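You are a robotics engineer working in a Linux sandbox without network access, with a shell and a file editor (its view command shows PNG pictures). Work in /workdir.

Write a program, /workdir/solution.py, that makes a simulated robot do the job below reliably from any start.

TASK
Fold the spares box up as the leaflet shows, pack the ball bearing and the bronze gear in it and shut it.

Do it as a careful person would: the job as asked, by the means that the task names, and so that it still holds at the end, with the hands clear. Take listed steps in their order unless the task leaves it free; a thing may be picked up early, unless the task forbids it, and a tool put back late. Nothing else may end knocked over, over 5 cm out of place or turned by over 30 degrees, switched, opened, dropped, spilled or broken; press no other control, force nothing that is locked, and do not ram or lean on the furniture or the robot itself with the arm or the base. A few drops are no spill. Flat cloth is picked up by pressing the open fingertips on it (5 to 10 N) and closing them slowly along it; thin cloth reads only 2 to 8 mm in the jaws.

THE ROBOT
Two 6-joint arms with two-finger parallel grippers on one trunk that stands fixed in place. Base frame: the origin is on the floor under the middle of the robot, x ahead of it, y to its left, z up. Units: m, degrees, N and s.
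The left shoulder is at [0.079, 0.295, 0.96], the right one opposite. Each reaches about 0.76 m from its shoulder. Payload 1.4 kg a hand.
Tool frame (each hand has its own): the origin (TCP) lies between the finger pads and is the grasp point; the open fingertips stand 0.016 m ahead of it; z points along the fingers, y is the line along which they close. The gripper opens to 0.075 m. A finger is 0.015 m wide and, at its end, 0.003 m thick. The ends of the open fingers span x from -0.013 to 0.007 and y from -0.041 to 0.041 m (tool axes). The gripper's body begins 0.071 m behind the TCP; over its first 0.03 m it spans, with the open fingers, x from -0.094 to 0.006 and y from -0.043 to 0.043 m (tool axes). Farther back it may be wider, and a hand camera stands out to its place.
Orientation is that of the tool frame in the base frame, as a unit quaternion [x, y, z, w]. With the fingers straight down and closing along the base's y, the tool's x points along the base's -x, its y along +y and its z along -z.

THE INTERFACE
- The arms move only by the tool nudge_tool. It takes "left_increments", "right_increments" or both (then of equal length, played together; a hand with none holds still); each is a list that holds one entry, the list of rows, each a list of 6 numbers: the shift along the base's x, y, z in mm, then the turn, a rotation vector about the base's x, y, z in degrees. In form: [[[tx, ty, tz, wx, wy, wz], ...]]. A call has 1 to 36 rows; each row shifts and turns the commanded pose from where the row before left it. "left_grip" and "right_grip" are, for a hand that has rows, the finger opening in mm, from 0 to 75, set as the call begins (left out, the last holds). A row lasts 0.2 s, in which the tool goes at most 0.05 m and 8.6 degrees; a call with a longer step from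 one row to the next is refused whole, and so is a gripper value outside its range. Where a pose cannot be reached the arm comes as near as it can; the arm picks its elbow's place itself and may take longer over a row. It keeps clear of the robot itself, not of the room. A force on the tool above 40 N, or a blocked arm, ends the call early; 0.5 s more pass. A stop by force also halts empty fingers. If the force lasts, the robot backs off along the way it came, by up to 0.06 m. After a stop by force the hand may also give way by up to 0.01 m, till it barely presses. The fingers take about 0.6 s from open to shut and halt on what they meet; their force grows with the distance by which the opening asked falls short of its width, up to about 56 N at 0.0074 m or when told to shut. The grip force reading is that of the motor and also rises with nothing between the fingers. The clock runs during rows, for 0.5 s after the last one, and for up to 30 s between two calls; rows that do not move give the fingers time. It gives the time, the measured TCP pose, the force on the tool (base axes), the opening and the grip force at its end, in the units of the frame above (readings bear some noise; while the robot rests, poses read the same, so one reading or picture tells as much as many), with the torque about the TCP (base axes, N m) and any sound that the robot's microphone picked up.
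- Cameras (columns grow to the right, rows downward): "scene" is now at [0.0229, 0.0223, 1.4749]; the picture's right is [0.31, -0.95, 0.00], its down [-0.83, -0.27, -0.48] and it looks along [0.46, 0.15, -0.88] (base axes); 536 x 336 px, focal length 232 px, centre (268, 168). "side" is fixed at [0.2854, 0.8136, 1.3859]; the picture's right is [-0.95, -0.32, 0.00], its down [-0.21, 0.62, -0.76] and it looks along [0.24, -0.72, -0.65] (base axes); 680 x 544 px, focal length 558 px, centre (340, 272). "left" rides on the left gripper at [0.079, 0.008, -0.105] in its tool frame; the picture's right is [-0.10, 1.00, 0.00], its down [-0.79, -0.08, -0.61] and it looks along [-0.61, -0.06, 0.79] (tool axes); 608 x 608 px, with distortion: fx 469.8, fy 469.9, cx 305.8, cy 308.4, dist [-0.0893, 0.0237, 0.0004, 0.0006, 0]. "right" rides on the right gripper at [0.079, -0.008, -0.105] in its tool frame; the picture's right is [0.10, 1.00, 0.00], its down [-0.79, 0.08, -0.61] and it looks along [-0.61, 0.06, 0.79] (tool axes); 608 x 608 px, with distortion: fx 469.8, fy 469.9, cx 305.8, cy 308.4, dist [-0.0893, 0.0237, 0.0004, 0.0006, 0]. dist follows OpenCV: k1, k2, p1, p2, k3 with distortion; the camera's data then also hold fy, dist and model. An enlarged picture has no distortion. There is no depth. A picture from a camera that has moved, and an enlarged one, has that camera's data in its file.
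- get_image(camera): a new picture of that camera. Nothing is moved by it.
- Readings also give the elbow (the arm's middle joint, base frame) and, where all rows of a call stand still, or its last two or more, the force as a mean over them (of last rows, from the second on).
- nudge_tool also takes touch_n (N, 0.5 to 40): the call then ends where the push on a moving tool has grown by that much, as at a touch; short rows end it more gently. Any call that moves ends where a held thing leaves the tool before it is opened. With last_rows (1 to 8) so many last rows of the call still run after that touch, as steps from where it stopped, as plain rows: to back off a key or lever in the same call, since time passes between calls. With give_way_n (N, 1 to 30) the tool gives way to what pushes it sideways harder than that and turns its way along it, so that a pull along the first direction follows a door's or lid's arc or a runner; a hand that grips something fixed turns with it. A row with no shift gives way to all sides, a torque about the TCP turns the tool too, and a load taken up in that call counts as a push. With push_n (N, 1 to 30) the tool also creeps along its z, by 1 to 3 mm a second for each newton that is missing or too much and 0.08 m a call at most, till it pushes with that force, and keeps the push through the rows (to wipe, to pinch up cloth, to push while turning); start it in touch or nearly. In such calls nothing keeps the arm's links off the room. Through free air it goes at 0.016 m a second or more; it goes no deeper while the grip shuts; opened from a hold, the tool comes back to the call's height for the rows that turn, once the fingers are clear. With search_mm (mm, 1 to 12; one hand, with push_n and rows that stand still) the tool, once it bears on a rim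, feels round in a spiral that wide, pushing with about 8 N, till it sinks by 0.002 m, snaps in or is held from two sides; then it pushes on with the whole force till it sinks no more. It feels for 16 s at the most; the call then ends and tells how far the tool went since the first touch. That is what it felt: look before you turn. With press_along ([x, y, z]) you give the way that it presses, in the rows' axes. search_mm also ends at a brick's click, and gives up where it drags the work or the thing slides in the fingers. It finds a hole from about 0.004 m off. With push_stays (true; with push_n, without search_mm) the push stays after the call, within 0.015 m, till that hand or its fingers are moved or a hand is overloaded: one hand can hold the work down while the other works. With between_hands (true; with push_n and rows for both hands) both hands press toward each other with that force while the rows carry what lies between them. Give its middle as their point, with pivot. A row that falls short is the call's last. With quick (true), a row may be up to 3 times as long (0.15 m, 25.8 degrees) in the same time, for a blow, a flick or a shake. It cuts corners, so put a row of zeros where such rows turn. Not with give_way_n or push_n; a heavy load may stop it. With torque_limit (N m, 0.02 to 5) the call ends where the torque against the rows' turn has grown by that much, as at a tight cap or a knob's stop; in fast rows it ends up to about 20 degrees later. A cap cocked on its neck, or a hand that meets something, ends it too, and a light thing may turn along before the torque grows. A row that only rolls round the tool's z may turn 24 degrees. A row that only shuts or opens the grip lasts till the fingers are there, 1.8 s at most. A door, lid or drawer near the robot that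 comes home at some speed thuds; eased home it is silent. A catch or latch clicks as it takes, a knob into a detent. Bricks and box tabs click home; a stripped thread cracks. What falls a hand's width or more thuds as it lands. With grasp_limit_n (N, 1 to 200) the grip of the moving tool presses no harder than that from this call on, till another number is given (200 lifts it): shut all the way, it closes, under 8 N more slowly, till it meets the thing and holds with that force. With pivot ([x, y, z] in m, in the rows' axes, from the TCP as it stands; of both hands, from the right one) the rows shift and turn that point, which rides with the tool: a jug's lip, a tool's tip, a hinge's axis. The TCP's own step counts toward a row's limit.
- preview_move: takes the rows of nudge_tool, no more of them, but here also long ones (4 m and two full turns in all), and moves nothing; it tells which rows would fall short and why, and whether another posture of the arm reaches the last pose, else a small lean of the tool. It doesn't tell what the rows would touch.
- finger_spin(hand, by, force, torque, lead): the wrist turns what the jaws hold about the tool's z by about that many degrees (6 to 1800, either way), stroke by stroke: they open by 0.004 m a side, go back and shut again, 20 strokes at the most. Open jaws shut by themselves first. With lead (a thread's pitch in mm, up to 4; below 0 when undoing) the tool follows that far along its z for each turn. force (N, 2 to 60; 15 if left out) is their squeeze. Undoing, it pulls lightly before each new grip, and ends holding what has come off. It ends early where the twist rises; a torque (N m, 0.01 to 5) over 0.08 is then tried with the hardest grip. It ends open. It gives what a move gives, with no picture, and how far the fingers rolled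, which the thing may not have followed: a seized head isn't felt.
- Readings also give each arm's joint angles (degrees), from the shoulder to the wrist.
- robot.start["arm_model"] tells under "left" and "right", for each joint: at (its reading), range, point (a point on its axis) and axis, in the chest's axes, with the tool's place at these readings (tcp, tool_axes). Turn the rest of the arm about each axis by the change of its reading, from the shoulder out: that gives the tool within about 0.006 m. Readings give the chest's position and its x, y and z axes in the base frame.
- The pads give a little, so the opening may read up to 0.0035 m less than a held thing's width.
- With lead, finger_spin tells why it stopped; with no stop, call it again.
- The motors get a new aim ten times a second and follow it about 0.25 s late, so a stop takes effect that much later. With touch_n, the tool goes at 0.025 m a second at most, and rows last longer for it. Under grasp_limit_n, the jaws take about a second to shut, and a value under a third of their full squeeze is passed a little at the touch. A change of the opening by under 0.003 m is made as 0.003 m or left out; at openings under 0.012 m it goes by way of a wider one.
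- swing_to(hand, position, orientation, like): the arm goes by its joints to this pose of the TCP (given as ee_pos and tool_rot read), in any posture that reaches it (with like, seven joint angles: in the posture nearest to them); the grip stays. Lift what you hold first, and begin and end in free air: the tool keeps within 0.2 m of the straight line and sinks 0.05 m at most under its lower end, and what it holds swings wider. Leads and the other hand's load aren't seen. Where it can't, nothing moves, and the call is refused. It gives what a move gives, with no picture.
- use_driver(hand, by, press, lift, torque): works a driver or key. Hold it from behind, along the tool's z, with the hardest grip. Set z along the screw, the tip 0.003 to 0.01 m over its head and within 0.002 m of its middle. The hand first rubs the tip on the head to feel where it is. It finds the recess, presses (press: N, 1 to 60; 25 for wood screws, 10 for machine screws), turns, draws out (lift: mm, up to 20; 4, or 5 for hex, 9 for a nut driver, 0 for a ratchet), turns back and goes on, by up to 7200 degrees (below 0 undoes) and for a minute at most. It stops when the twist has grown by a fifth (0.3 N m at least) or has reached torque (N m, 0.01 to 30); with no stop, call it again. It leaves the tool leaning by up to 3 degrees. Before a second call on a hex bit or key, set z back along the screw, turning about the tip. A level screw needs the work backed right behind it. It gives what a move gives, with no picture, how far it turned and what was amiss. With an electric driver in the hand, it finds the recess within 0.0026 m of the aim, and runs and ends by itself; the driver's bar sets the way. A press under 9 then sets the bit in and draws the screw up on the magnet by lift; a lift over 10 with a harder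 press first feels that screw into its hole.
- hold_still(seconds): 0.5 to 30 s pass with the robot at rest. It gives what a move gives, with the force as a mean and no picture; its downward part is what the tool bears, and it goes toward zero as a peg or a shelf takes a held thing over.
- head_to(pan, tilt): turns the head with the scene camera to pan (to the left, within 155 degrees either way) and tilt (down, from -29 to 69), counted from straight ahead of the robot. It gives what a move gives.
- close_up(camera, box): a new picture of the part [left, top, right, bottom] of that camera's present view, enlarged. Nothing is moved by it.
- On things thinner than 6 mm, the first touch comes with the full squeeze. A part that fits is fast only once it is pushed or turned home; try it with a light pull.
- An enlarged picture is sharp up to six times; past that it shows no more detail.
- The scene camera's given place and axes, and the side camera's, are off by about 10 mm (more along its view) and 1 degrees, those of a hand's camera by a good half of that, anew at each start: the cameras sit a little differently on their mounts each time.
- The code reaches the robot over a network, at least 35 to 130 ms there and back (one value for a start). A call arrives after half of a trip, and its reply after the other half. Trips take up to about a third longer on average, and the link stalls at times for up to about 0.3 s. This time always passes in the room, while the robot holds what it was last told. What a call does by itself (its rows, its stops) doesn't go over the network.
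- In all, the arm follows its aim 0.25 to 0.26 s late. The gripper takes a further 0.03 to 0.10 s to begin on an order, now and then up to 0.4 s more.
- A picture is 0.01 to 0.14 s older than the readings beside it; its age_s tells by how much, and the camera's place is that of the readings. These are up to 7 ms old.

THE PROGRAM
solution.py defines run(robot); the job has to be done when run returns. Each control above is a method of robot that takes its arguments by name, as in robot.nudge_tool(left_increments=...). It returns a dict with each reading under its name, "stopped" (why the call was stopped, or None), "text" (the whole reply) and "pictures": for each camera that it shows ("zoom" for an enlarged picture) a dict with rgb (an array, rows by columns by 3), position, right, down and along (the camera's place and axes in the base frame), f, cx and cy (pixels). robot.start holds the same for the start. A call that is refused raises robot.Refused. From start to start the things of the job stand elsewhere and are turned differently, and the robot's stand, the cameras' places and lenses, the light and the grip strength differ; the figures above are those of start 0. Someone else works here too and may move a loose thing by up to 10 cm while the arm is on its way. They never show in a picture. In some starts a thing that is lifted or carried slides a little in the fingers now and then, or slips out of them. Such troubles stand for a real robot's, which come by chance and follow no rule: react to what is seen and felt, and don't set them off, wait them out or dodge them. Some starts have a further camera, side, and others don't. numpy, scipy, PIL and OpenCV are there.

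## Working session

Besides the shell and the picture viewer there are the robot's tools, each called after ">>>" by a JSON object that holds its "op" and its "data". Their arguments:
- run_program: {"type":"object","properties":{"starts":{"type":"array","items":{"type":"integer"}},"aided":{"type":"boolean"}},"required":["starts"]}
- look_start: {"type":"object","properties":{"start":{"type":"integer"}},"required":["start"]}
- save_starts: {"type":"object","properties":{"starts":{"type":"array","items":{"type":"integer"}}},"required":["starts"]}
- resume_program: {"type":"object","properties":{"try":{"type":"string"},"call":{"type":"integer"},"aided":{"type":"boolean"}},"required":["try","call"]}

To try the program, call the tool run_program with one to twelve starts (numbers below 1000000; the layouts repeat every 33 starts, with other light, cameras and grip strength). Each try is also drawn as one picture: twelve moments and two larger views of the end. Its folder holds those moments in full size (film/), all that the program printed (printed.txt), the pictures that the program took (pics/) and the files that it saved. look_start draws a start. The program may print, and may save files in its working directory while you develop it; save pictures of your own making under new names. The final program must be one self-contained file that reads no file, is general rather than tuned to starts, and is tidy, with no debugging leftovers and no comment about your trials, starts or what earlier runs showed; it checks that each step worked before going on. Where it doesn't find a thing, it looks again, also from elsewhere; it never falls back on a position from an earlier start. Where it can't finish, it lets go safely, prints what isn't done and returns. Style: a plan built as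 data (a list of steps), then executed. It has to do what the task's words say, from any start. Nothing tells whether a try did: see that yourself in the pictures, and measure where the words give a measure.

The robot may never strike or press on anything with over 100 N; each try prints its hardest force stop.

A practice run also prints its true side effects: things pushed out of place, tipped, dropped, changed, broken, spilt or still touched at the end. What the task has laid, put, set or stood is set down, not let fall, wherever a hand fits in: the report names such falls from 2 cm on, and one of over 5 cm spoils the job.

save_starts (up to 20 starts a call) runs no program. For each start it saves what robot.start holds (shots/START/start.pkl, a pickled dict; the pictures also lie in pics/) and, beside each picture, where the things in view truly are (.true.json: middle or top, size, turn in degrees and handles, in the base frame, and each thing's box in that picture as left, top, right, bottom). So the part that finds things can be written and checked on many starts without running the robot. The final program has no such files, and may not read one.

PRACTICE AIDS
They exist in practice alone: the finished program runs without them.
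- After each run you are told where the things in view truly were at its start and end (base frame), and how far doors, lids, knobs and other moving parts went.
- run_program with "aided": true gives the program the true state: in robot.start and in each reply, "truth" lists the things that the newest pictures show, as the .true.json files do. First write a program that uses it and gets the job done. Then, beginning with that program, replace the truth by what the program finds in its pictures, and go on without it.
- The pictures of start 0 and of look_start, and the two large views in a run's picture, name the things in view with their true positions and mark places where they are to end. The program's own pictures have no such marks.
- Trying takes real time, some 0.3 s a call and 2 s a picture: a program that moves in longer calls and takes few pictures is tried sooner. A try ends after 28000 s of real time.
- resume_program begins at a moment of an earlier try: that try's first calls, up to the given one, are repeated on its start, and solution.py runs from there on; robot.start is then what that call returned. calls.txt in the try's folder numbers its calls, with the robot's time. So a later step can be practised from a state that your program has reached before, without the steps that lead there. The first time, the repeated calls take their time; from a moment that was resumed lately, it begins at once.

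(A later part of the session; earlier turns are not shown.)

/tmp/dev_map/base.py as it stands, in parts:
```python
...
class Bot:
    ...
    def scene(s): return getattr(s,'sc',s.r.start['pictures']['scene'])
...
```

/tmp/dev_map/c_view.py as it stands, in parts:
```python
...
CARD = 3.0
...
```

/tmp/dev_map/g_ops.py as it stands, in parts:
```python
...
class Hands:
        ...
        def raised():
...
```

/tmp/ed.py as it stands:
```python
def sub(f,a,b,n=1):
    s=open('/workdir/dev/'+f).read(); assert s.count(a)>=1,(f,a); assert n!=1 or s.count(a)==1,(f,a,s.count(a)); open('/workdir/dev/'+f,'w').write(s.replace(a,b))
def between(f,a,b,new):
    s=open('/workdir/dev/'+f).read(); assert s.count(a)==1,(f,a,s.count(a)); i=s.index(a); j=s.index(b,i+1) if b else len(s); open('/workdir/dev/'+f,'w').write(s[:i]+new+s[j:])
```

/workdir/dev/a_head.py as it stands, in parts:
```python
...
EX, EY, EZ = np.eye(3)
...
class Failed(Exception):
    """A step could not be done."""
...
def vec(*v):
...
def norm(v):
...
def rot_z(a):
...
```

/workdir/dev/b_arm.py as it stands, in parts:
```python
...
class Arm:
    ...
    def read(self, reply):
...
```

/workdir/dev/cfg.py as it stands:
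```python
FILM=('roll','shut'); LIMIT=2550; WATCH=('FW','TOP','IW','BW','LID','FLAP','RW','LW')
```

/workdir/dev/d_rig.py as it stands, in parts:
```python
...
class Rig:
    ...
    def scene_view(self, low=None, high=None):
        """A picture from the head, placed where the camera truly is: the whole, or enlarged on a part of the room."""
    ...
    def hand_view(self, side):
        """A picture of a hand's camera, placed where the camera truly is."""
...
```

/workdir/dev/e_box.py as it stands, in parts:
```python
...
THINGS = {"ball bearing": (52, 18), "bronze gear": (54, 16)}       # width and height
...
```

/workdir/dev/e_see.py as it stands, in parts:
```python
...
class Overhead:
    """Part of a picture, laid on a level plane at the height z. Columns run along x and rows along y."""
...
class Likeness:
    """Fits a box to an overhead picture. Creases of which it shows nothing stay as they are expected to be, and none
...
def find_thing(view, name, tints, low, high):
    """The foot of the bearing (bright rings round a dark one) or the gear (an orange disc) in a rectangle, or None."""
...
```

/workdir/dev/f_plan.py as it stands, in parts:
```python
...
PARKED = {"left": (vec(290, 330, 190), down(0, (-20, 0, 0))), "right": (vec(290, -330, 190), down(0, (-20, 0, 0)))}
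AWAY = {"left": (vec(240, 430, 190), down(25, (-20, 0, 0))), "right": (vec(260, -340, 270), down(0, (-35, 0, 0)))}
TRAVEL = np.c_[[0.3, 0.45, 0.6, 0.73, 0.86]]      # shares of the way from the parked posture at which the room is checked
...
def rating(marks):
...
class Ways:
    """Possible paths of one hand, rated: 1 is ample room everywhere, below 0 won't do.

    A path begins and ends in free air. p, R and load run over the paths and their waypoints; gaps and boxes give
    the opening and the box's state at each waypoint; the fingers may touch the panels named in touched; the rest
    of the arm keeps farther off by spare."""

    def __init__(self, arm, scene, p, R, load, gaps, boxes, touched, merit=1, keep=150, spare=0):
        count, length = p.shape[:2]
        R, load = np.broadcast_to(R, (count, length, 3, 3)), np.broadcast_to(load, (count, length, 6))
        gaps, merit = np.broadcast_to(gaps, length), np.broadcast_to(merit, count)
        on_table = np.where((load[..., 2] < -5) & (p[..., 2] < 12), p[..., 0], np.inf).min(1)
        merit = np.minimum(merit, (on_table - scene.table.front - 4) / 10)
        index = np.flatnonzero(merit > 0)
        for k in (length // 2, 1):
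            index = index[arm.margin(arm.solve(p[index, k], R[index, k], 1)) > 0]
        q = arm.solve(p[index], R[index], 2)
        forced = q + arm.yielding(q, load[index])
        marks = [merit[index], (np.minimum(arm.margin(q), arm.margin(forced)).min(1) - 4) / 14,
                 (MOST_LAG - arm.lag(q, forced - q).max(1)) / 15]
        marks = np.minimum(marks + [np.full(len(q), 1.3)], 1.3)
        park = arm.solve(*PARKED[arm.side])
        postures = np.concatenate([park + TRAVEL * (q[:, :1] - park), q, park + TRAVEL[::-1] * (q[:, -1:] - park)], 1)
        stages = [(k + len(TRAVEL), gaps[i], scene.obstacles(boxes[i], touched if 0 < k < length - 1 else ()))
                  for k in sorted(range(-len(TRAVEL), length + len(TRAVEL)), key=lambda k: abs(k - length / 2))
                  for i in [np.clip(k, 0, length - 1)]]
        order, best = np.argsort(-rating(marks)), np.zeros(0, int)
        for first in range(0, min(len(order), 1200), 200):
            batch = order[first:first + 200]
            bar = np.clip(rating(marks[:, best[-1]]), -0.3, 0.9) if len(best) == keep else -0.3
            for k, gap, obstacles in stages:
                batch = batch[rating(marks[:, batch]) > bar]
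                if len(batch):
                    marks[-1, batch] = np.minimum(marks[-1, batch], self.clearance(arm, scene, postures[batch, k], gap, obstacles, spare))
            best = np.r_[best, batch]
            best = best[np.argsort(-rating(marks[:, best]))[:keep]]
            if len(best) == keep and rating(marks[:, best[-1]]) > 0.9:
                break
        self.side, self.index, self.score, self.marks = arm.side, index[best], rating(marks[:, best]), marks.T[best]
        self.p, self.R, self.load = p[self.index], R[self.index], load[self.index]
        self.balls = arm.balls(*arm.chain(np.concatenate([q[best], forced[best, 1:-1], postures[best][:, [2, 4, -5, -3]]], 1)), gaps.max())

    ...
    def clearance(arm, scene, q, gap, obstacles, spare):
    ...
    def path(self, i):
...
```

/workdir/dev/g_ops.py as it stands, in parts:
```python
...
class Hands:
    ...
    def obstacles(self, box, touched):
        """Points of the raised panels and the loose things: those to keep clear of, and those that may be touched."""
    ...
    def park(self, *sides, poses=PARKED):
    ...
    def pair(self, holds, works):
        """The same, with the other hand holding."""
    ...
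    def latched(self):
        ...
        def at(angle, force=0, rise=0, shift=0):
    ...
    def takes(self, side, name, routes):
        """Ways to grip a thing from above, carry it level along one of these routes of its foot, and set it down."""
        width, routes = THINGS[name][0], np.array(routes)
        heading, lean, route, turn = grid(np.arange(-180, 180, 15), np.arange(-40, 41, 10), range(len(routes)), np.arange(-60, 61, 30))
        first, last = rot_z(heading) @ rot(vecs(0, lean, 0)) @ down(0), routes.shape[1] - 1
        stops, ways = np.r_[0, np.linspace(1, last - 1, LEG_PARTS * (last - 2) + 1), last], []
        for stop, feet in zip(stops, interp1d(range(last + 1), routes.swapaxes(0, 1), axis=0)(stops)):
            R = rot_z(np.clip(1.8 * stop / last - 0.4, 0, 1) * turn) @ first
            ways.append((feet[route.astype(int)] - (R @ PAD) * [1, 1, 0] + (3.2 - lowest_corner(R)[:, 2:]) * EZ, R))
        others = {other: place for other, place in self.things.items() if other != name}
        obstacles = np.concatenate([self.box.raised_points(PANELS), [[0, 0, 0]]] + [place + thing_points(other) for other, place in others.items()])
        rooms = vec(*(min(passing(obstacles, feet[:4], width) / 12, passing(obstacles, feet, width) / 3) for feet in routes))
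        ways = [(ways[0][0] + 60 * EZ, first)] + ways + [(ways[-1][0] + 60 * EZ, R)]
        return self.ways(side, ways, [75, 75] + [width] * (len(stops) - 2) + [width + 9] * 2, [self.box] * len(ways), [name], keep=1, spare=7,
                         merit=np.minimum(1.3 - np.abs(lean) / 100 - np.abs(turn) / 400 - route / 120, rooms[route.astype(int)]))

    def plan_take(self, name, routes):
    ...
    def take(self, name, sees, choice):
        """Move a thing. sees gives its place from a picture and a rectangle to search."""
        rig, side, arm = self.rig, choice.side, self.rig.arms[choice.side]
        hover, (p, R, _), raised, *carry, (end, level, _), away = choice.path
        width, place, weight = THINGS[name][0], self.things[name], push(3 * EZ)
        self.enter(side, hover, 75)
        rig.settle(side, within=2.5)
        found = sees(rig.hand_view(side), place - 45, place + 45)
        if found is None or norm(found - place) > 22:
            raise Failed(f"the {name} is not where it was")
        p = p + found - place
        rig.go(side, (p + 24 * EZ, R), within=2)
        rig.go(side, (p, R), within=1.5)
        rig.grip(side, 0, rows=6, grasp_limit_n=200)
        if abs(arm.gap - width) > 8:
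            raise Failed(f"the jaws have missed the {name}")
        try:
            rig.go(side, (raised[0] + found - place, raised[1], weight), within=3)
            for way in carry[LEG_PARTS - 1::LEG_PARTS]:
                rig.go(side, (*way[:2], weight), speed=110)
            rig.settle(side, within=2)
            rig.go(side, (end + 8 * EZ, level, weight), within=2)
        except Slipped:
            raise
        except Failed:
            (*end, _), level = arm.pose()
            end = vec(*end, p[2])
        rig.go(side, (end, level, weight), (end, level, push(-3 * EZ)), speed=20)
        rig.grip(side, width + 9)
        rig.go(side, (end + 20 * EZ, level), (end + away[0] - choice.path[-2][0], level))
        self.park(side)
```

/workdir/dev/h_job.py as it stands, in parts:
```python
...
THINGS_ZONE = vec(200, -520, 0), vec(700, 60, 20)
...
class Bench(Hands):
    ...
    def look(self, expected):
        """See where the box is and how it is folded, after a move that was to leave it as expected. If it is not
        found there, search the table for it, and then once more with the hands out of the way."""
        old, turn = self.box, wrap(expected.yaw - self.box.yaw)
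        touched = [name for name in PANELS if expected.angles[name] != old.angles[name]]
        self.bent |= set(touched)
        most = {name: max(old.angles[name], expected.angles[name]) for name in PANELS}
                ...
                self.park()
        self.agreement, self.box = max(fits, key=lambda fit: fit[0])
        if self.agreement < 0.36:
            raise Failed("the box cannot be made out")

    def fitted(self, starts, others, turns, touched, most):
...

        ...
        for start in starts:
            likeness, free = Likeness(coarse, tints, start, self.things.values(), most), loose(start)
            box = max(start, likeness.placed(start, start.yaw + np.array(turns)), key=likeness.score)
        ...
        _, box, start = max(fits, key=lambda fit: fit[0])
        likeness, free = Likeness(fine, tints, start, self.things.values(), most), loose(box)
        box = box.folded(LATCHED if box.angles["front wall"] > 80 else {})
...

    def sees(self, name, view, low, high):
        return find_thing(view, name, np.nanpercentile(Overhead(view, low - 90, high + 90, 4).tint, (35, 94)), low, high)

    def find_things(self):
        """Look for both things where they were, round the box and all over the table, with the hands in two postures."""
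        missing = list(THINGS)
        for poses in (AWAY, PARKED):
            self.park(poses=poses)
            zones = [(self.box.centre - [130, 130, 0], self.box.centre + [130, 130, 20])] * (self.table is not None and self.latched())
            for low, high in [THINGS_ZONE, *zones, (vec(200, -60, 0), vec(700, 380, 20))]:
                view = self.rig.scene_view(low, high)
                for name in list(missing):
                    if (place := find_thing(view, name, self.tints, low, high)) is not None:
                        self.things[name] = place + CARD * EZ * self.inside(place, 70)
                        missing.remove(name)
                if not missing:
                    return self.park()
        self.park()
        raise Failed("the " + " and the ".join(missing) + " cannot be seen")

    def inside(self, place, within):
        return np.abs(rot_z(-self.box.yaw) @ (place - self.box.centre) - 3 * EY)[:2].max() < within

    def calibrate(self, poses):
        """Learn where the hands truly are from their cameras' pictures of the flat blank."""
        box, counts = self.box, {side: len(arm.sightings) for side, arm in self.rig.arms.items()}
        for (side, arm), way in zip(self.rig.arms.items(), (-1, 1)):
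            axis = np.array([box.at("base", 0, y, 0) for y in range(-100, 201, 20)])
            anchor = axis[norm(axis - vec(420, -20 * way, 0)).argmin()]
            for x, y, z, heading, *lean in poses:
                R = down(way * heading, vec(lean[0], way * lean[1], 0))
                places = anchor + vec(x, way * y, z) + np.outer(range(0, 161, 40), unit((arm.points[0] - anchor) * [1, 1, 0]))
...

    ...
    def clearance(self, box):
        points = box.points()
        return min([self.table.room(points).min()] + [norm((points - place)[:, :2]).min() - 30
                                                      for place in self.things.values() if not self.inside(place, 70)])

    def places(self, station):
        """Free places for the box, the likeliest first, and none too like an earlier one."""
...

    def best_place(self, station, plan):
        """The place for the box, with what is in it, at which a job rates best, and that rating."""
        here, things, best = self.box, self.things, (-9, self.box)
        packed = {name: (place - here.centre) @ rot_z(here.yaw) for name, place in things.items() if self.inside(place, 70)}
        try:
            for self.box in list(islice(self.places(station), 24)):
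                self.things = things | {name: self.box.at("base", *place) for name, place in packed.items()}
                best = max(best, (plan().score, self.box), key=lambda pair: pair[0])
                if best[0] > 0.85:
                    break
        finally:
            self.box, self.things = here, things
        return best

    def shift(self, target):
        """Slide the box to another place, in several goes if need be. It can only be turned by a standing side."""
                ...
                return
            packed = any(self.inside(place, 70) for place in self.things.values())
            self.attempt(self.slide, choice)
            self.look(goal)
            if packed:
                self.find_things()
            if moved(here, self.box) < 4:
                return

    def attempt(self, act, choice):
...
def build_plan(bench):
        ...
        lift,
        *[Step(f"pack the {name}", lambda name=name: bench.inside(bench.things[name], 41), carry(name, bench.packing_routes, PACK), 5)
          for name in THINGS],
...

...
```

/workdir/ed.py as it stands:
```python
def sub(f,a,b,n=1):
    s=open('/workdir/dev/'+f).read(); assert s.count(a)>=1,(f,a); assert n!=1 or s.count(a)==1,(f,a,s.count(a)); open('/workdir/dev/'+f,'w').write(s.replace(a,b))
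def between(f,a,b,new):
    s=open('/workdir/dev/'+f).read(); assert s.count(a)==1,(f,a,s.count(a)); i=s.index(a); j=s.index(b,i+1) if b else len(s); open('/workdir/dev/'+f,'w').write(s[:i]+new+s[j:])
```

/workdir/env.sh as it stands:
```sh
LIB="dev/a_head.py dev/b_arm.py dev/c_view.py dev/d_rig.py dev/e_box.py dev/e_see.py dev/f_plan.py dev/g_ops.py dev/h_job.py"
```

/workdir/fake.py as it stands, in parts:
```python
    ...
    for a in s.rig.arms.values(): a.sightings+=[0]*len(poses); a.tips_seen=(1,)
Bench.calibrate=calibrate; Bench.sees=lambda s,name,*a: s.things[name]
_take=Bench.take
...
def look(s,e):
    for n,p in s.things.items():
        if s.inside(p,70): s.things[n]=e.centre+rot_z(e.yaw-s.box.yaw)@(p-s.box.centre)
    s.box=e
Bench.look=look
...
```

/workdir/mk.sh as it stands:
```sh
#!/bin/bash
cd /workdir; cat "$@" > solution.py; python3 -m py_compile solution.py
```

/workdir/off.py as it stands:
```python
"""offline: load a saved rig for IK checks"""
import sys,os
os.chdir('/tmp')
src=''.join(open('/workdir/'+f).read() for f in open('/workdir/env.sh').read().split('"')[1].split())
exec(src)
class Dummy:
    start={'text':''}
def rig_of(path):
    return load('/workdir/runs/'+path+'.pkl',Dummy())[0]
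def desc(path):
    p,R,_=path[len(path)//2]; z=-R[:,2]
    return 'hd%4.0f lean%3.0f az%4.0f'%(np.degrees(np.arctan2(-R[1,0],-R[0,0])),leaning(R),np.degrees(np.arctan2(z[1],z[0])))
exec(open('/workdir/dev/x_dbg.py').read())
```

```bash
cd /workdir; python3 - <<'E'
exec(open('/workdir/ed.py').read())
sub('f_plan.py','''    the opening and the box's state at each waypoint; the fingers may touch the panels named in touched; the rest
    of the arm keeps farther off by spare."""''','''    the opening and the box's state at each waypoint, and spares the room that the rest of the arm needs there beyond the
    usual; the fingers may touch the panels named in touched."""''')
sub('f_plan.py','keep=150, spare=0):','keep=150, spares=0):')
sub('f_plan.py','gaps, merit = np.broadcast_to(gaps, length), np.broadcast_to(merit, count)','gaps, spares, merit = np.broadcast_to(gaps, length), np.broadcast_to(spares, length), np.broadcast_to(merit, count)')
sub('f_plan.py','stages = [(k + len(TRAVEL), gaps[i], scene.obstacles(boxes[i], touched if 0 < k < length - 1 else ()))','stages = [(k + len(TRAVEL), gaps[i], scene.obstacles(boxes[i], touched if 0 < k < length - 1 else ()), spares[i])')
sub('f_plan.py','for k, gap, obstacles in stages:','for k, *stage in stages:')
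sub('f_plan.py','self.clearance(arm, scene, postures[batch, k], gap, obstacles, spare))','self.clearance(arm, scene, postures[batch, k], *stage))')
sub('g_ops.py','''[self.box] * len(ways), [name], keep=1, spare=7,
''','''[self.box] * len(ways), [name],
                         keep=1, spares=[7] * len(stops) + [0, 0],
''')
E
(python3 /tmp/c.py -30 > /tmp/c2.txt &  python3 fk.py 'pack the ball bearing' 095_start40/k1103 > /tmp/c1.txt 2>&1; wait); cat /tmp/c1.txt /tmp/c2.txt
```

```text
 095_start40/k1103 [418.8  34.3   0. ] 192.39999999999995 257.0 {'ball bearing': array([ 364., -383.,    0.]), 'bronze gear': array([ 463., -381.,    0.])}

 [place 1.00 (475 35 218) 4s] slide:1.28R tk_ball_bear:1.00R take:1.00 hd  -0 lean 20 az 180 tk_bronze_ge:0.85R take:0.85 hd  15 lean 30 az-165 
 [place 0.94 (430 35 192) 2s] slide:1.28R shut:0.94R 
cpu 14
-30.0 475 35 192 10  0.49 [1.  1.3 1.3 0.5] hd  15 lean 30 az-165
-30.0 505 35 192 10  0.93 [0.9 1.3 1.3 1.1] hd  -0 lean 30 az-180
[[126.0, 399.0, 32.0], [148.0, 291.0, 32.0], [148.0, 40.0, 32.0], [148.0, 40.0, 66.0], [28.0, 2.0, 66.0]]
   0 q [ 43.  37.  95.  18. 104.  18.] table 108(8) room 119(11) fin 82 | f12 b65 r134(12)
   1 q [ 42.  40.  89.  21. 103.  18.] table 108(8) room 134(11) fin 82 | f12 b65 r124(12) | f12 b315 r369(11)
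   2 q [ 42.  44.  82.  23. 103.  17.] table 108(8) room 150(11) fin 82 | f12 b62 r116(12) | f12 b320 r371(11)
   3 q [ 42.  50.  86.  14. 103.  17.] table 51(8) room 136(0) fin 25 | f12 b15 r69(12) | f12 b320 r357(11)
   4 q [ 42.  44.  82.  24. 103.  17.] table 111(8) room 150(11) fin 85 | f12 b65 r119(12)
-30.0 475 35 218 10  0.85 [0.8 1.3 1.3 1. ] hd  15 lean 30 az-165
-30.0 475 105 192 10  0.49 [1.  1.3 1.3 0.5] hd  15 lean 30 az-165
-30.0 430 -35 -12 2  1.15 [1.1 1.3 1.3 1.3] hd   0 lean 10 az 180
-30.0 430 -35 12 2  1.23 [1.2 1.3 1.3 1.3] hd  15 lean 10 az-165
```

```bash
cd /workdir; cat dev/e_see.py; ls runs/095_start40/pics | head -8; ls runs/094_start49/ | head -80 | tr '\n' ' '; tail -32 runs/094_start49/log.txt | grep -v "^     f[01]" | cut -c1-200
```

```text
# ---------------------------------------------------------------- finding things in pictures

class Overhead:
    """Part of a picture, laid on a level plane at the height z. Columns run along x and rows along y."""

    def __init__(self, view, low, high, step=1.0, z=0.0):
        self.eye, self.low, self.step, self.z = view.p, vec(*low[:2]), step, z
        self.places = vecs(*np.meshgrid(*(np.arange(a, b, step) for a, b in zip(self.low, high))), z)
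        self.rgb = view.sample(view.project(self.places))
        self.tint = blueness(self.rgb)

    def pixels(self, P):
        sight = P - self.eye
        return (self.eye[:2] + sight[..., :2] * (self.z - self.eye[2]) / sight[..., 2:] - self.low) / self.step

    def cardness(self, tints):
        """1 on the card's blue faces, -1 on its cut edges and on the table, about 0 on what is grey."""
        wood, card = tints
        return np.nan_to_num(np.clip(2.2 * (self.tint - wood) / (card - wood) - 1.1, -1, 1)).astype(np.float32)


def cut_edges():
    """Short pieces of the card's cut edges: their panels' numbers, their corners and the ways they face."""
    pieces = []
    for number, (name, (_, _, _, outline)) in enumerate(PANELS.items()):
        creases = [(vec(*crease), vec(*out)) for other, (parent, crease, out, _) in PANELS.items() if parent and name in (other, parent)]
        corners = np.array(outline, float)
        sense = np.sign(cv2.contourArea(corners.astype(np.float32), True))
        for a, b in zip(corners, np.roll(corners, -1, 0)):
            if all(abs((a - crease) @ out) + abs((b - crease) @ out) > 1 for crease, out in creases):
                ends = np.linspace(a, b, 2 + int(norm(b - a) / 8))
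                pieces += [(number, [(*p, 0), (*q, 0), (*q, CARD), (*p, CARD)], sense * cross(unit(vec(*b - a, 0)), EZ))
                           for p, q in zip(ends, ends[1:])]
    return [np.array(part) for part in zip(*pieces)]


def bounds(outline):
    """Eight lines (a, b, c) round an outline: inside it, a x + b y + c is below 0 for all of them."""
    return np.resize(ConvexHull(outline).equations, (8, 3))


CUT_EDGES = cut_edges()
BOUNDS = np.array([bounds(panel[3]) for panel in PANELS.values()])
FACES = [np.array([[(x, y, z) for x, y in panel[3]] for z in (0, CARD)]) for panel in PANELS.values()]


def corners_of(box):
    return np.concatenate([faces.reshape(-1, 3) @ R.T + t for faces, (R, t) in zip(FACES, box.frames.values())])


def moved(box, other):
    """How far the box's outline lies from where it does at another place."""
    return norm(corners_of(Box(other.centre, other.yaw, box.angles)) - corners_of(box)).max()


def sketch(box, top, fine=2):
    """How much of each pixel of an overhead picture the box's faces would cover."""
    R, t = [np.array(part) for part in zip(*box.frames.values())]
    numbers, quads, facing = CUT_EDGES
    quads = quads @ inverse(R[numbers]) + t[numbers, None]
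    quads = quads[dot(turned(R[numbers], facing), top.eye - quads[:, 0]) > 0]
    points, eye = (quads.mean(1) - t[:, None]) @ R - CARD / 2 * EZ, (top.eye - t[:, None]) @ R - CARD / 2 * EZ
    share = points[..., 2:] / (points[..., 2:] - eye[..., 2:] + 1e-9)
    crossing = points + share * (eye - points) + EZ
    hidden = ((crossing @ inverse(BOUNDS)).max(-1) < 0) & (share[..., 0] > 0.002) & (share[..., 0] < 1)

    def dots(P):
        return np.round(((top.pixels(P) + 0.5) * fine - 0.5) * 16).astype(np.int32)

    height, width = top.tint.shape
    picture = np.zeros((height * fine, width * fine), np.uint8)
    ends = np.cumsum([len(face) for faces in FACES for face in faces])
    for face in np.split(dots(corners_of(box)), ends[:-1]):
        cv2.fillPoly(picture, [face], 255, shift=4)
    for quad in dots(quads[~hidden.any(0)]):
        cv2.fillConvexPoly(picture, quad, 0, shift=4)
    return cv2.resize(picture, (width, height), interpolation=cv2.INTER_AREA).astype(np.float32) / 255


def least_angle(box, name):
    """A panel cannot be bent back into the table."""
    parent = PANELS[name][0]
    return 0 if parent == "base" else max(least_angle(box, parent) - box.angles[parent], -60 if "ear" in name else -25)


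class Likeness:
    """Fits a box to an overhead picture. Creases of which it shows nothing stay as they are expected to be, and none
    is taken to be folded much farther than it was to be at the most."""

    def __init__(self, top, tints, expected, things=(), most=None):
        self.top, self.seen, self.expected = top, top.cardness(tints), expected
        self.most = {name: angle + 28 for name, angle in (most or expected.angles).items()}
        for place in things:
            cv2.circle(self.seen, top.pixels(place + 9 * EZ).astype(int).tolist(), int(33 / top.step), 0, -1)

    def score(self, box):
        angles, expected, most = [vec(*part.values()) for part in (box.angles, self.expected.angles, self.most)]
        doubt = np.minimum(3 * np.abs(angles - expected), 50 + 0.3 * np.abs(angles - expected)) + 100 * np.maximum(angles - most, 0)
        return np.vdot(sketch(box, self.top), self.seen) * self.top.step ** 2 - doubt.sum()

    def placed(self, box, yaws):
        """The box at the place and turn at which it matches best."""
        middle, found = self.top.places.mean((0, 1)), []
        for yaw in yaws:
            trial = Box(middle - rot_z(yaw) @ vec(0, 60, 0), yaw, box.angles)
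            cover = sketch(trial, self.top)
            _, score, _, spot = cv2.minMaxLoc(cv2.filter2D(self.seen, -1, cover, borderType=cv2.BORDER_CONSTANT))
            shift = (vec(*spot) - np.array(cover.shape[::-1]) // 2) * self.top.step
            found.append((score, Box(trial.centre[:2] + shift, yaw, box.angles)))
        return max(found, key=lambda pair: pair[0])[1]

    def scanned(self, box, names):
        """The box with these creases, one after the other, at the angles that match best."""
        for name in names:
            angles = [box.angles[name], self.expected.angles[name], *np.arange(least_angle(box, name), self.most[name], 4)]
            box = max((box.folded({name: angle}) for angle in angles), key=self.score)
        return box

    def refined(self, box, free, sizes):
        """The box after all small changes of its place and of the free creases that improve the match."""
        arm = rot_z(-box.yaw) @ (corners_of(box).mean(0) - box.centre)

        def made(x):
            trial = Box(x[:2] - (rot_z(x[2]) @ arm)[:2], x[2], box.angles | dict(zip(free, x[3:])))
            return trial.folded({name: max(trial.angles[name], least_angle(trial, name)) for name in free})

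        moves = np.diag([1, 1, 0.4] + [0.7 if name in ("back wall", "lid") else 2 for name in free])
        moves = np.array([*moves] + [2 * np.eye(len(moves))[3 + free.index(PANELS[name][0])] - 2.5 * np.eye(len(moves))[k]
                                     for k, name in enumerate(free, 3) if PANELS[name][0] in free and "ear" not in name])
        x = np.r_[(box.centre + rot_z(box.yaw) @ arm)[:2], box.yaw, [box.angles[name] for name in free]]
        best, before = self.score(box), x
        for size in sizes:
            drift, before = x - before, x
            for move in [drift, *moves * size]:
                for step in (move, -move):
                    while (score := self.score(made(x + step))) > best + 1:
                        best, x = score, x + step
        return made(x)

    def agreement(self, box):
        """The share of the box's outline that the picture bears out."""
        cover = sketch(box, self.top)
        rim = np.abs(cover - cv2.GaussianBlur(cover, (0, 0), 5 / self.top.step))
        return np.vdot(rim * (2 * cover - 1), self.seen) / rim.sum()


def find_thing(view, name, tints, low, high):
    """The foot of the bearing (bright rings round a dark one) or the gear (an orange disc) in a rectangle, or None."""
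    top = Overhead(view, low[:2] - 36, high[:2] + 36, z=THINGS[name][1] - 1)
    radius = np.hypot(*np.mgrid[-36:37, -36:37])

    def mean(picture, inner, outer):
        ring = ((radius >= inner) & (radius < outer)).astype(np.float32)
        return cv2.filter2D(np.nan_to_num(picture, nan=np.nanmean(picture)).astype(np.float32), -1, ring / ring.sum())

    if np.isnan(top.tint).all():
        return None
    if name == "ball bearing":
        light = np.log(top.rgb.sum(-1) + 20)
        match = np.minimum(mean(light, 12.5, 15.5), mean(light, 22, 25)) - mean(light, 17, 20.5)
        match *= match > 0.4
    else:
        orange = np.clip((tints[0] - top.tint) / 0.12, 0, 1)
        glow = orange * top.rgb[..., 0] ** 2
        match = (mean(glow, 9, 24) - mean(glow, 27, 31)) * (mean(orange, 9, 24) - mean(orange, 29, 35) > 0.6)
    _, score, _, (column, row) = cv2.minMaxLoc(match[36:-36, 36:-36])
    return top.places[row + 36, column + 36] * [1, 1, 0] if score > 0 else None


class Table:
    """The table's front edge and right end, and the room that the robot's body and all that stands about leave over it."""

    LOW, STEP = vec(-100, -700, 0), 10

    def __init__(self, view, tints, box, things):
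        top = Overhead(view, (170, -700), (900, 700), 5)
        seen = top.cardness(tints)
        x, wood = top.places[0, :, 0], ndimage.binary_opening(seen < -0.65, np.ones((3, 3)))
        self.front = np.percentile(x[wood[80:200].argmax(1)], 40) + 12
        known = ndimage.binary_dilation(sketch(box, top) > 0, iterations=3)
        for place in things:
            known |= norm(top.places - place) < 50
        taken = ndimage.binary_opening(~wood & ~known, np.ones((2, 2))) & (x > self.front + 15)
        first = np.where(taken.any(1), taken.argmax(1), len(x) - 1)
        light = top.rgb.sum(-1)
        pale = ndimage.maximum_filter1d(light, 5)[np.arange(len(first)), first] > 1.3 * np.median(light[wood])
        lean = 0.4 * ndimage.median_filter(pale * 1.0, 9)
        cells = self.LOW + self.STEP * np.stack(np.indices((100, 140, 50)), -1)
        beyond = taken[:, (x > self.front + 15) & (x < self.front + 200)].mean(1) > 0.8
        self.end = top.places[np.flatnonzero(np.r_[True, beyond[1:70]])[-1], 0, 1]
        x_, y, z = np.moveaxis(cells, -1, 0)
        filled = (x_ >= (x[first][::2, None] + lean[::2, None] * z)) & (z < 330) | (x_ < 175) & (z < 145) | (y < self.end)
        self.distances = self.STEP * (ndimage.distance_transform_edt(~filled) - 0.5)

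    def room(self, points):
        return ndimage.map_coordinates(self.distances, np.moveaxis((points - self.LOW) / self.STEP, -1, 0), order=1, mode="nearest")
000_left.json
000_left.png
000_right.json
000_right.png
000_scene.json
000_scene.png
000_side.json
000_side.png
calls.txt end.jpg f0724.jpg f0726.jpg f0728.jpg f0730.jpg f0732.jpg f0734.jpg f0736.jpg f0738.jpg f0740.jpg f0790.jpg f0792.jpg f0794.jpg f0796.jpg f0798.jpg f0800.jpg f0802.jpg f0804.jpg f0806.jpg f0877.jpg f0879.jpg f0881.jpg f0883.jpg f0885.jpg f0887.jpg f0889.jpg f0920.jpg f0922.jpg f0930.jpg f0999.jpg f1001.jpg f1003.jpg f1005.jpg f1007.jpg f1009.jpg f1011.jpg f1013.jpg f1015.jpg f1017.jpg f1024.jpg f1027.jpg f1030.jpg f1037.jpg f1040.jpg f1043.jpg film film.png k0000.pkl k0008.pkl k0029.pkl k0050.pkl k0072.pkl k0150.pkl k0197.pkl k0252.pkl k0344.pkl k0387.pkl k0455.pkl k0472.pkl k0502.pkl k0648.pkl k0715.pkl k0747.pkl k0783.pkl k0813.pkl k0868.pkl k0896.pkl k0908.pkl k0935.pkl k0962.pkl k0988.pkl k1049.pkl log.txt pics printed.txt solution.py t0348.jpg v0029.pkl v0029.png  935 2160 w2779   > act  1.30 R hd  -0 lean  0 az-180 
 935 2160 w2779   > take ball bearing 1.30 R hd  -0 lean  0 az-180 
 961 2207 w2845    things ring [448. -96.   3.] d[ 21. -16.   0.] gear [ 435. -391.    0.] d[ 17. -17.   0.]
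 962 2207 w2847    box (473 -105 347) d(19.3 -16.2 -0.7) RBE 95/94? LBE 94/93? BW 32/34? LID 2/0? FLAP 43/44? RW 92/94? LW 53/96! ag 0.68 0.8s
 962 2207 w2847 == pack the bronze gear
 962 2207 w2847   > act  1.18 R hd -15 lean 10 az 165 
 962 2207 w2847   > take bronze gear 1.18 R hd -15 lean 10 az 165 
 987 2252 w2897    things ring [448. -96.   3.] d[ 21. -16.   0.] gear [ 506. -111.    3.] d[ 19. -17.   0.]
 988 2252 w2899    box (473 -105 347) d(19.3 -16.2 -0.7) RBE 95/94? LBE 94/93? BW 32/34? LID 2/0? FLAP 43/44? RW 92/94? LW 53/96! ag 0.68 0.9s
 988 2252 w2899 == shut the lid
 988 2252 w2942    place 0.40 (475 -105 -12) 38s
 988 2252 w2942   > shut  0.40 L hd  48 lean 16 az 128 | hd -13 lean 20 az-103
1049 2391 w3218    box (471 -107 348) d(18.7 -15.5 -0.6) RBE 90/90? LBE 90/89? BW 88/87? LID 94/95? FLAP 86/84 RW 90/93? LW 90/95? ag 0.67 2.0s
ALL DONE
1050 2391 w3221 box [453, -91, 1] -11.0 RS 90? LS 90 RBE 90? LBE 89? RFE 90 LFE 90 FW 89 TOP 90 IW 89 BW 87? LID 95? FLAP 84 RW 93? LW 95?
wall 17:43:29
```

```bash
cd /workdir; python3 - <<'E'
exec(open('/workdir/ed.py').read())
between('h_job.py','    def best_place','    def shift','''    def best_place(self, station, plan):
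        """The place for the box at which a job rates best, with that rating."""
        here, best = self.box, (-9, self.box)
        for box in list(islice(self.places(station), 24)):
            self.relocate(box)
            best = max(best, (plan().score, box), key=lambda pair: pair[0])
            if best[0] > 0.85:
                break
        self.relocate(here)
        return best

''')
sub('h_job.py','''            packed = any(self.inside(place, 70) for place in self.things.values())
            self.attempt(self.slide, choice)
            self.look(goal)
            if packed:
                self.find_things()
''','''            self.attempt(self.slide, choice)
            self.look(goal)
''')
sub('h_job.py','''        self.agreement, self.box = max(fits, key=lambda fit: fit[0])
        if self.agreement < 0.36:
            raise Failed("the box cannot be made out")
''','''        self.agreement, box = max(fits, key=lambda fit: fit[0])
        if self.agreement < 0.36:
            raise Failed("the box cannot be made out")
        self.relocate(box)

    def things_with(self, box):
        """Where the things are if the box is at another place: those in it go with it."""
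        return {name: box.at("base", *(place - self.box.centre) @ rot_z(self.box.yaw)) if self.packed(name) else place
                for name, place in self.things.items()}

    def relocate(self, box):
        self.box, self.things = box, self.things_with(box)
''')
sub('h_job.py','Likeness(coarse, tints, start, self.things.values(), most)','Likeness(coarse, tints, start, self.things_with(start).values(), most)')
sub('h_job.py','Likeness(fine, tints, start, self.things.values(), most)','Likeness(fine, tints, start, self.things_with(box).values(), most)')
between('h_job.py','    def find_things','    def calibrate(','''    def find_things(self):
        """Look for both things where they were, round the box and all over the table, with the hands in two postures.
        One that was last seen in the box may be hidden by its walls."""
        missing = list(THINGS)
        for poses in (AWAY, PARKED):
            self.park(poses=poses)
            zones = [(self.box.centre - [130, 130, 0], self.box.centre + [130, 130, 20])] * self.latched()
            for low, high in [THINGS_ZONE, *zones, (vec(200, -60, 0), vec(700, 380, 20))]:
                view = self.rig.scene_view(low, high)
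                for name in list(missing):
                    if (place := find_thing(view, name, self.tints, low, high)) is not None:
                        self.spot(name, place)
                        missing.remove(name)
                if not missing:
                    return self.park()
        self.park()
        if missing := [name for name in missing if not self.packed(name)]:
            raise Failed("the " + " and the ".join(missing) + " cannot be seen")

    def spot(self, name, place):
        self.things[name] = place
        self.things[name] = place + CARD * EZ * self.packed(name)

    def packed(self, name, within=70):
        return (name in self.things and self.latched()
                and np.abs(rot_z(-self.box.yaw) @ (self.things[name] - self.box.centre) - 3 * EY)[:2].max() < within)

''')
sub('h_job.py','''[norm((points - place)[:, :2]).min() - 30
                                                      for place in self.things.values() if not self.inside(place, 70)])''','''[norm((points - place)[:, :2]).min() - 30
                                                      for name, place in self.things.items() if not self.packed(name)])''')
sub('h_job.py','lambda name=name: bench.inside(bench.things[name], 41)','partial(bench.packed, name, 41)')
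sub('h_job.py','''    def sees(self, name, view, low, high):
        return find_thing(view, name, np.nanpercentile(Overhead(view, low - 90, high + 90, 4).tint, (35, 94)), low, high)
''','''    def sees(self, name, side, place):
        """Look for a thing near a place with a hand's camera. Tells whether it is there."""
        view = self.rig.hand_view(side)
        tints = np.nanpercentile(Overhead(view, place - 135, place + 135, 4).tint, (35, 94))
        if (found := find_thing(view, name, tints, place - 45, place + 45)) is not None:
            self.spot(name, found)
        return found is not None
''')
sub('g_ops.py','''        """Move a thing. sees gives its place from a picture and a rectangle to search."""''','''        """Move a thing. sees looks for it with a hand's camera near a place."""''')
sub('g_ops.py','''        found = sees(rig.hand_view(side), place - 45, place + 45)
        if found is None or norm(found - place) > 22:
            raise Failed(f"the {name} is not where it was")
        p = p + found - place
''','''        if not sees(side, place) or norm(shift := self.things[name] - place) > 22:
            raise Failed(f"the {name} is not where it was")
        p = p + shift
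''')
sub('g_ops.py','(raised[0] + found - place, raised[1], weight)','(raised[0] + shift, raised[1], weight)')
sub('g_ops.py','''(end + away[0] - choice.path[-2][0], level))
        self.park(side)''','''(end + away[0] - choice.path[-2][0], level), rest=2)
        sees(side, end)
        self.park(side)''')
s=open('fake.py').read()
s=s.replace("Bench.sees=lambda s,name,*a: s.things[name]","Bench.sees=lambda s,name,*a: True")
s=s.replace('''    for n,p in s.things.items():
        if s.inside(p,70): s.things[n]=e.centre+rot_z(e.yaw-s.box.yaw)@(p-s.box.centre)
    s.box=e''','''    s.relocate(e)''')
open('fake.py','w').write(s)
E
grep -n "inside(" dev/*.py | grep -v "^dev/[efghkp][0-9]"; sed -n 1,30p dev/a_head.py; grep -n "class Overhead" -A8 dev/e_see.py | head -3
```

```text
from collections import namedtuple
from contextlib import suppress
from functools import cached_property, partial
from itertools import islice, product, takewhile

import numpy as np
import cv2
from scipy import ndimage
from scipy.interpolate import interp1d
from scipy.optimize import least_squares
from scipy.spatial import ConvexHull, cKDTree
from scipy.spatial.transform import Rotation

# Lengths are in mm and angles in degrees. The world frame is the base frame with z = 0 on the table.
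TABLE = 740.0
EX, EY, EZ = np.eye(3)
HANDS = ("left", "right")


class Failed(Exception):
    """A step could not be done."""


class Slipped(Failed):
    """What the jaws held has left them."""


def vec(*v):
    return np.array(v, float)

3:class Overhead:
4-    """Part of a picture, laid on a level plane at the height z. Columns run along x and rows along y."""
5-
```

```bash
cd /workdir; (timeout 170 python3 fake.py 5 > /tmp/c2.txt 2>&1 &  timeout 170 python3 fake.py 12 > /tmp/c1.txt 2>&1; wait); cat /tmp/c1.txt /tmp/c2.txt
```

```text
START 12 [424.7 -10.3   0. ] -168 {'ball bearing': array([ 323., -324.,    0.]), 'bronze gear': array([ 415., -341.,    0.])}
take_ball_be:1.33R take_bronze_:1.33R 
 [place 0.87 (415 70 192) 4s] slide:1.28L pinch_RS:0.89L pinch_RS:0.89L fold_RS_150_:0.87R 
 [place 1.17 (400 35 205) 0s] slide:1.28L pinch_LS:1.17L pinch_LS:1.17L fold_LS_154_:0.87L fold_ear:0.96L fold_ear:0.80L 
 [place 0.89 (400 -35 155) 1s] slide:1.28L fold_ear:0.89R 
 [place 1.08 (400 35 205) 1s] slide:1.28L fold_ear:1.08R pinch_TOP:0.78L pinch_TOP:0.78L fold_RS_97_1:1.02R fold_LS_97_1:0.90L roll:1.02L 
 [place 1.08 (482 140 155) 0s] slide:1.28L pinch_RW:1.08R pinch_RW:1.08R fold_RW_160_:1.02L pinch_LW:1.17R pinch_LW:1.17R fold_LW_160_:0.87R pinch_FLAP:0.94L pinch_FLAP:0.94L pinch_FLAP:0.94L fold_FLAP_11:1.18R 
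 [place 1.00 (490 35 192) 33s] slide:1.21L lift_lid:1.00R take_ball_be:0.89R take_bronze_:0.95R shut:1.05R 
sim 1399 s, calls 568, cpu 73
START 5 [457.7 323.2   0. ] 24 {'ball bearing': array([619., -11.,   0.]), 'bronze gear': array([ 511., -240.,    0.])}
take_ball_be:0.89R take_bronze_:1.25R 
 [place 0.91 (415 35 24) 1s] slide:1.28L pinch_LS:0.94L pinch_LS:0.94L fold_LS_150_:0.91R 
 [place 1.17 (400 35 25) 0s] slide:1.28L pinch_RS:1.17L pinch_RS:1.17L fold_RS_154_:1.02L fold_ear:1.08R fold_ear:0.81R 
 [place 1.08 (400 -35 -25) 2s] slide:1.28L fold_ear:1.08L 
 [place 0.89 (400 35 25) 1s] slide:1.28L fold_ear:0.89L pinch_TOP:0.78R pinch_TOP:0.78R fold_RS_97_1:1.18L fold_LS_97_1:0.87R 
 [place 1.09 (400 -35 -25) 1s] slide:1.28L roll:1.09R 
 [place 1.17 (482 -140 25) 0s] slide:1.28R pinch_RW:1.17L pinch_RW:1.17L fold_RW_160_:1.02L pinch_LW:1.08L pinch_LW:1.08L fold_LW_160_:0.86R pinch_FLAP:0.94R pinch_FLAP:0.94R pinch_FLAP:0.94R fold_FLAP_11:1.02L 
 [place 1.00 (400 -35 -12) 11s] slide:1.28R lift_lid:1.00L take_ball_be:1.32R take_bronze_:1.15R shut:1.17L 
sim 1415 s, calls 577, cpu 48
```

```bash
cd /workdir; echo "FILM=('roll','shut'); LIMIT=2900" > dev/cfg.py; cp -r dev dev_old8; . ./env.sh; ./mk.sh $LIB; cp solution.py clean_D.py; ./mk.sh $LIB dev/x_dbg.py dev/driver.py dev/cfg.py; python3 -m pyflakes clean_D.py 2>&1 | head; python3 -c "import ast;ast.parse(open('solution.py').read())"; tail -3 solution.py
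```

```text
python3.13: No module named pyflakes
    except Exception: log(traceback.format_exc()[-1200:])
    keep(bench,step.title); snap(bench,'end'); log(stamp(bench),bench.rig.robot.state()); log('wall',time.strftime('%X'))
FILM=('roll','shut'); LIMIT=2900
```

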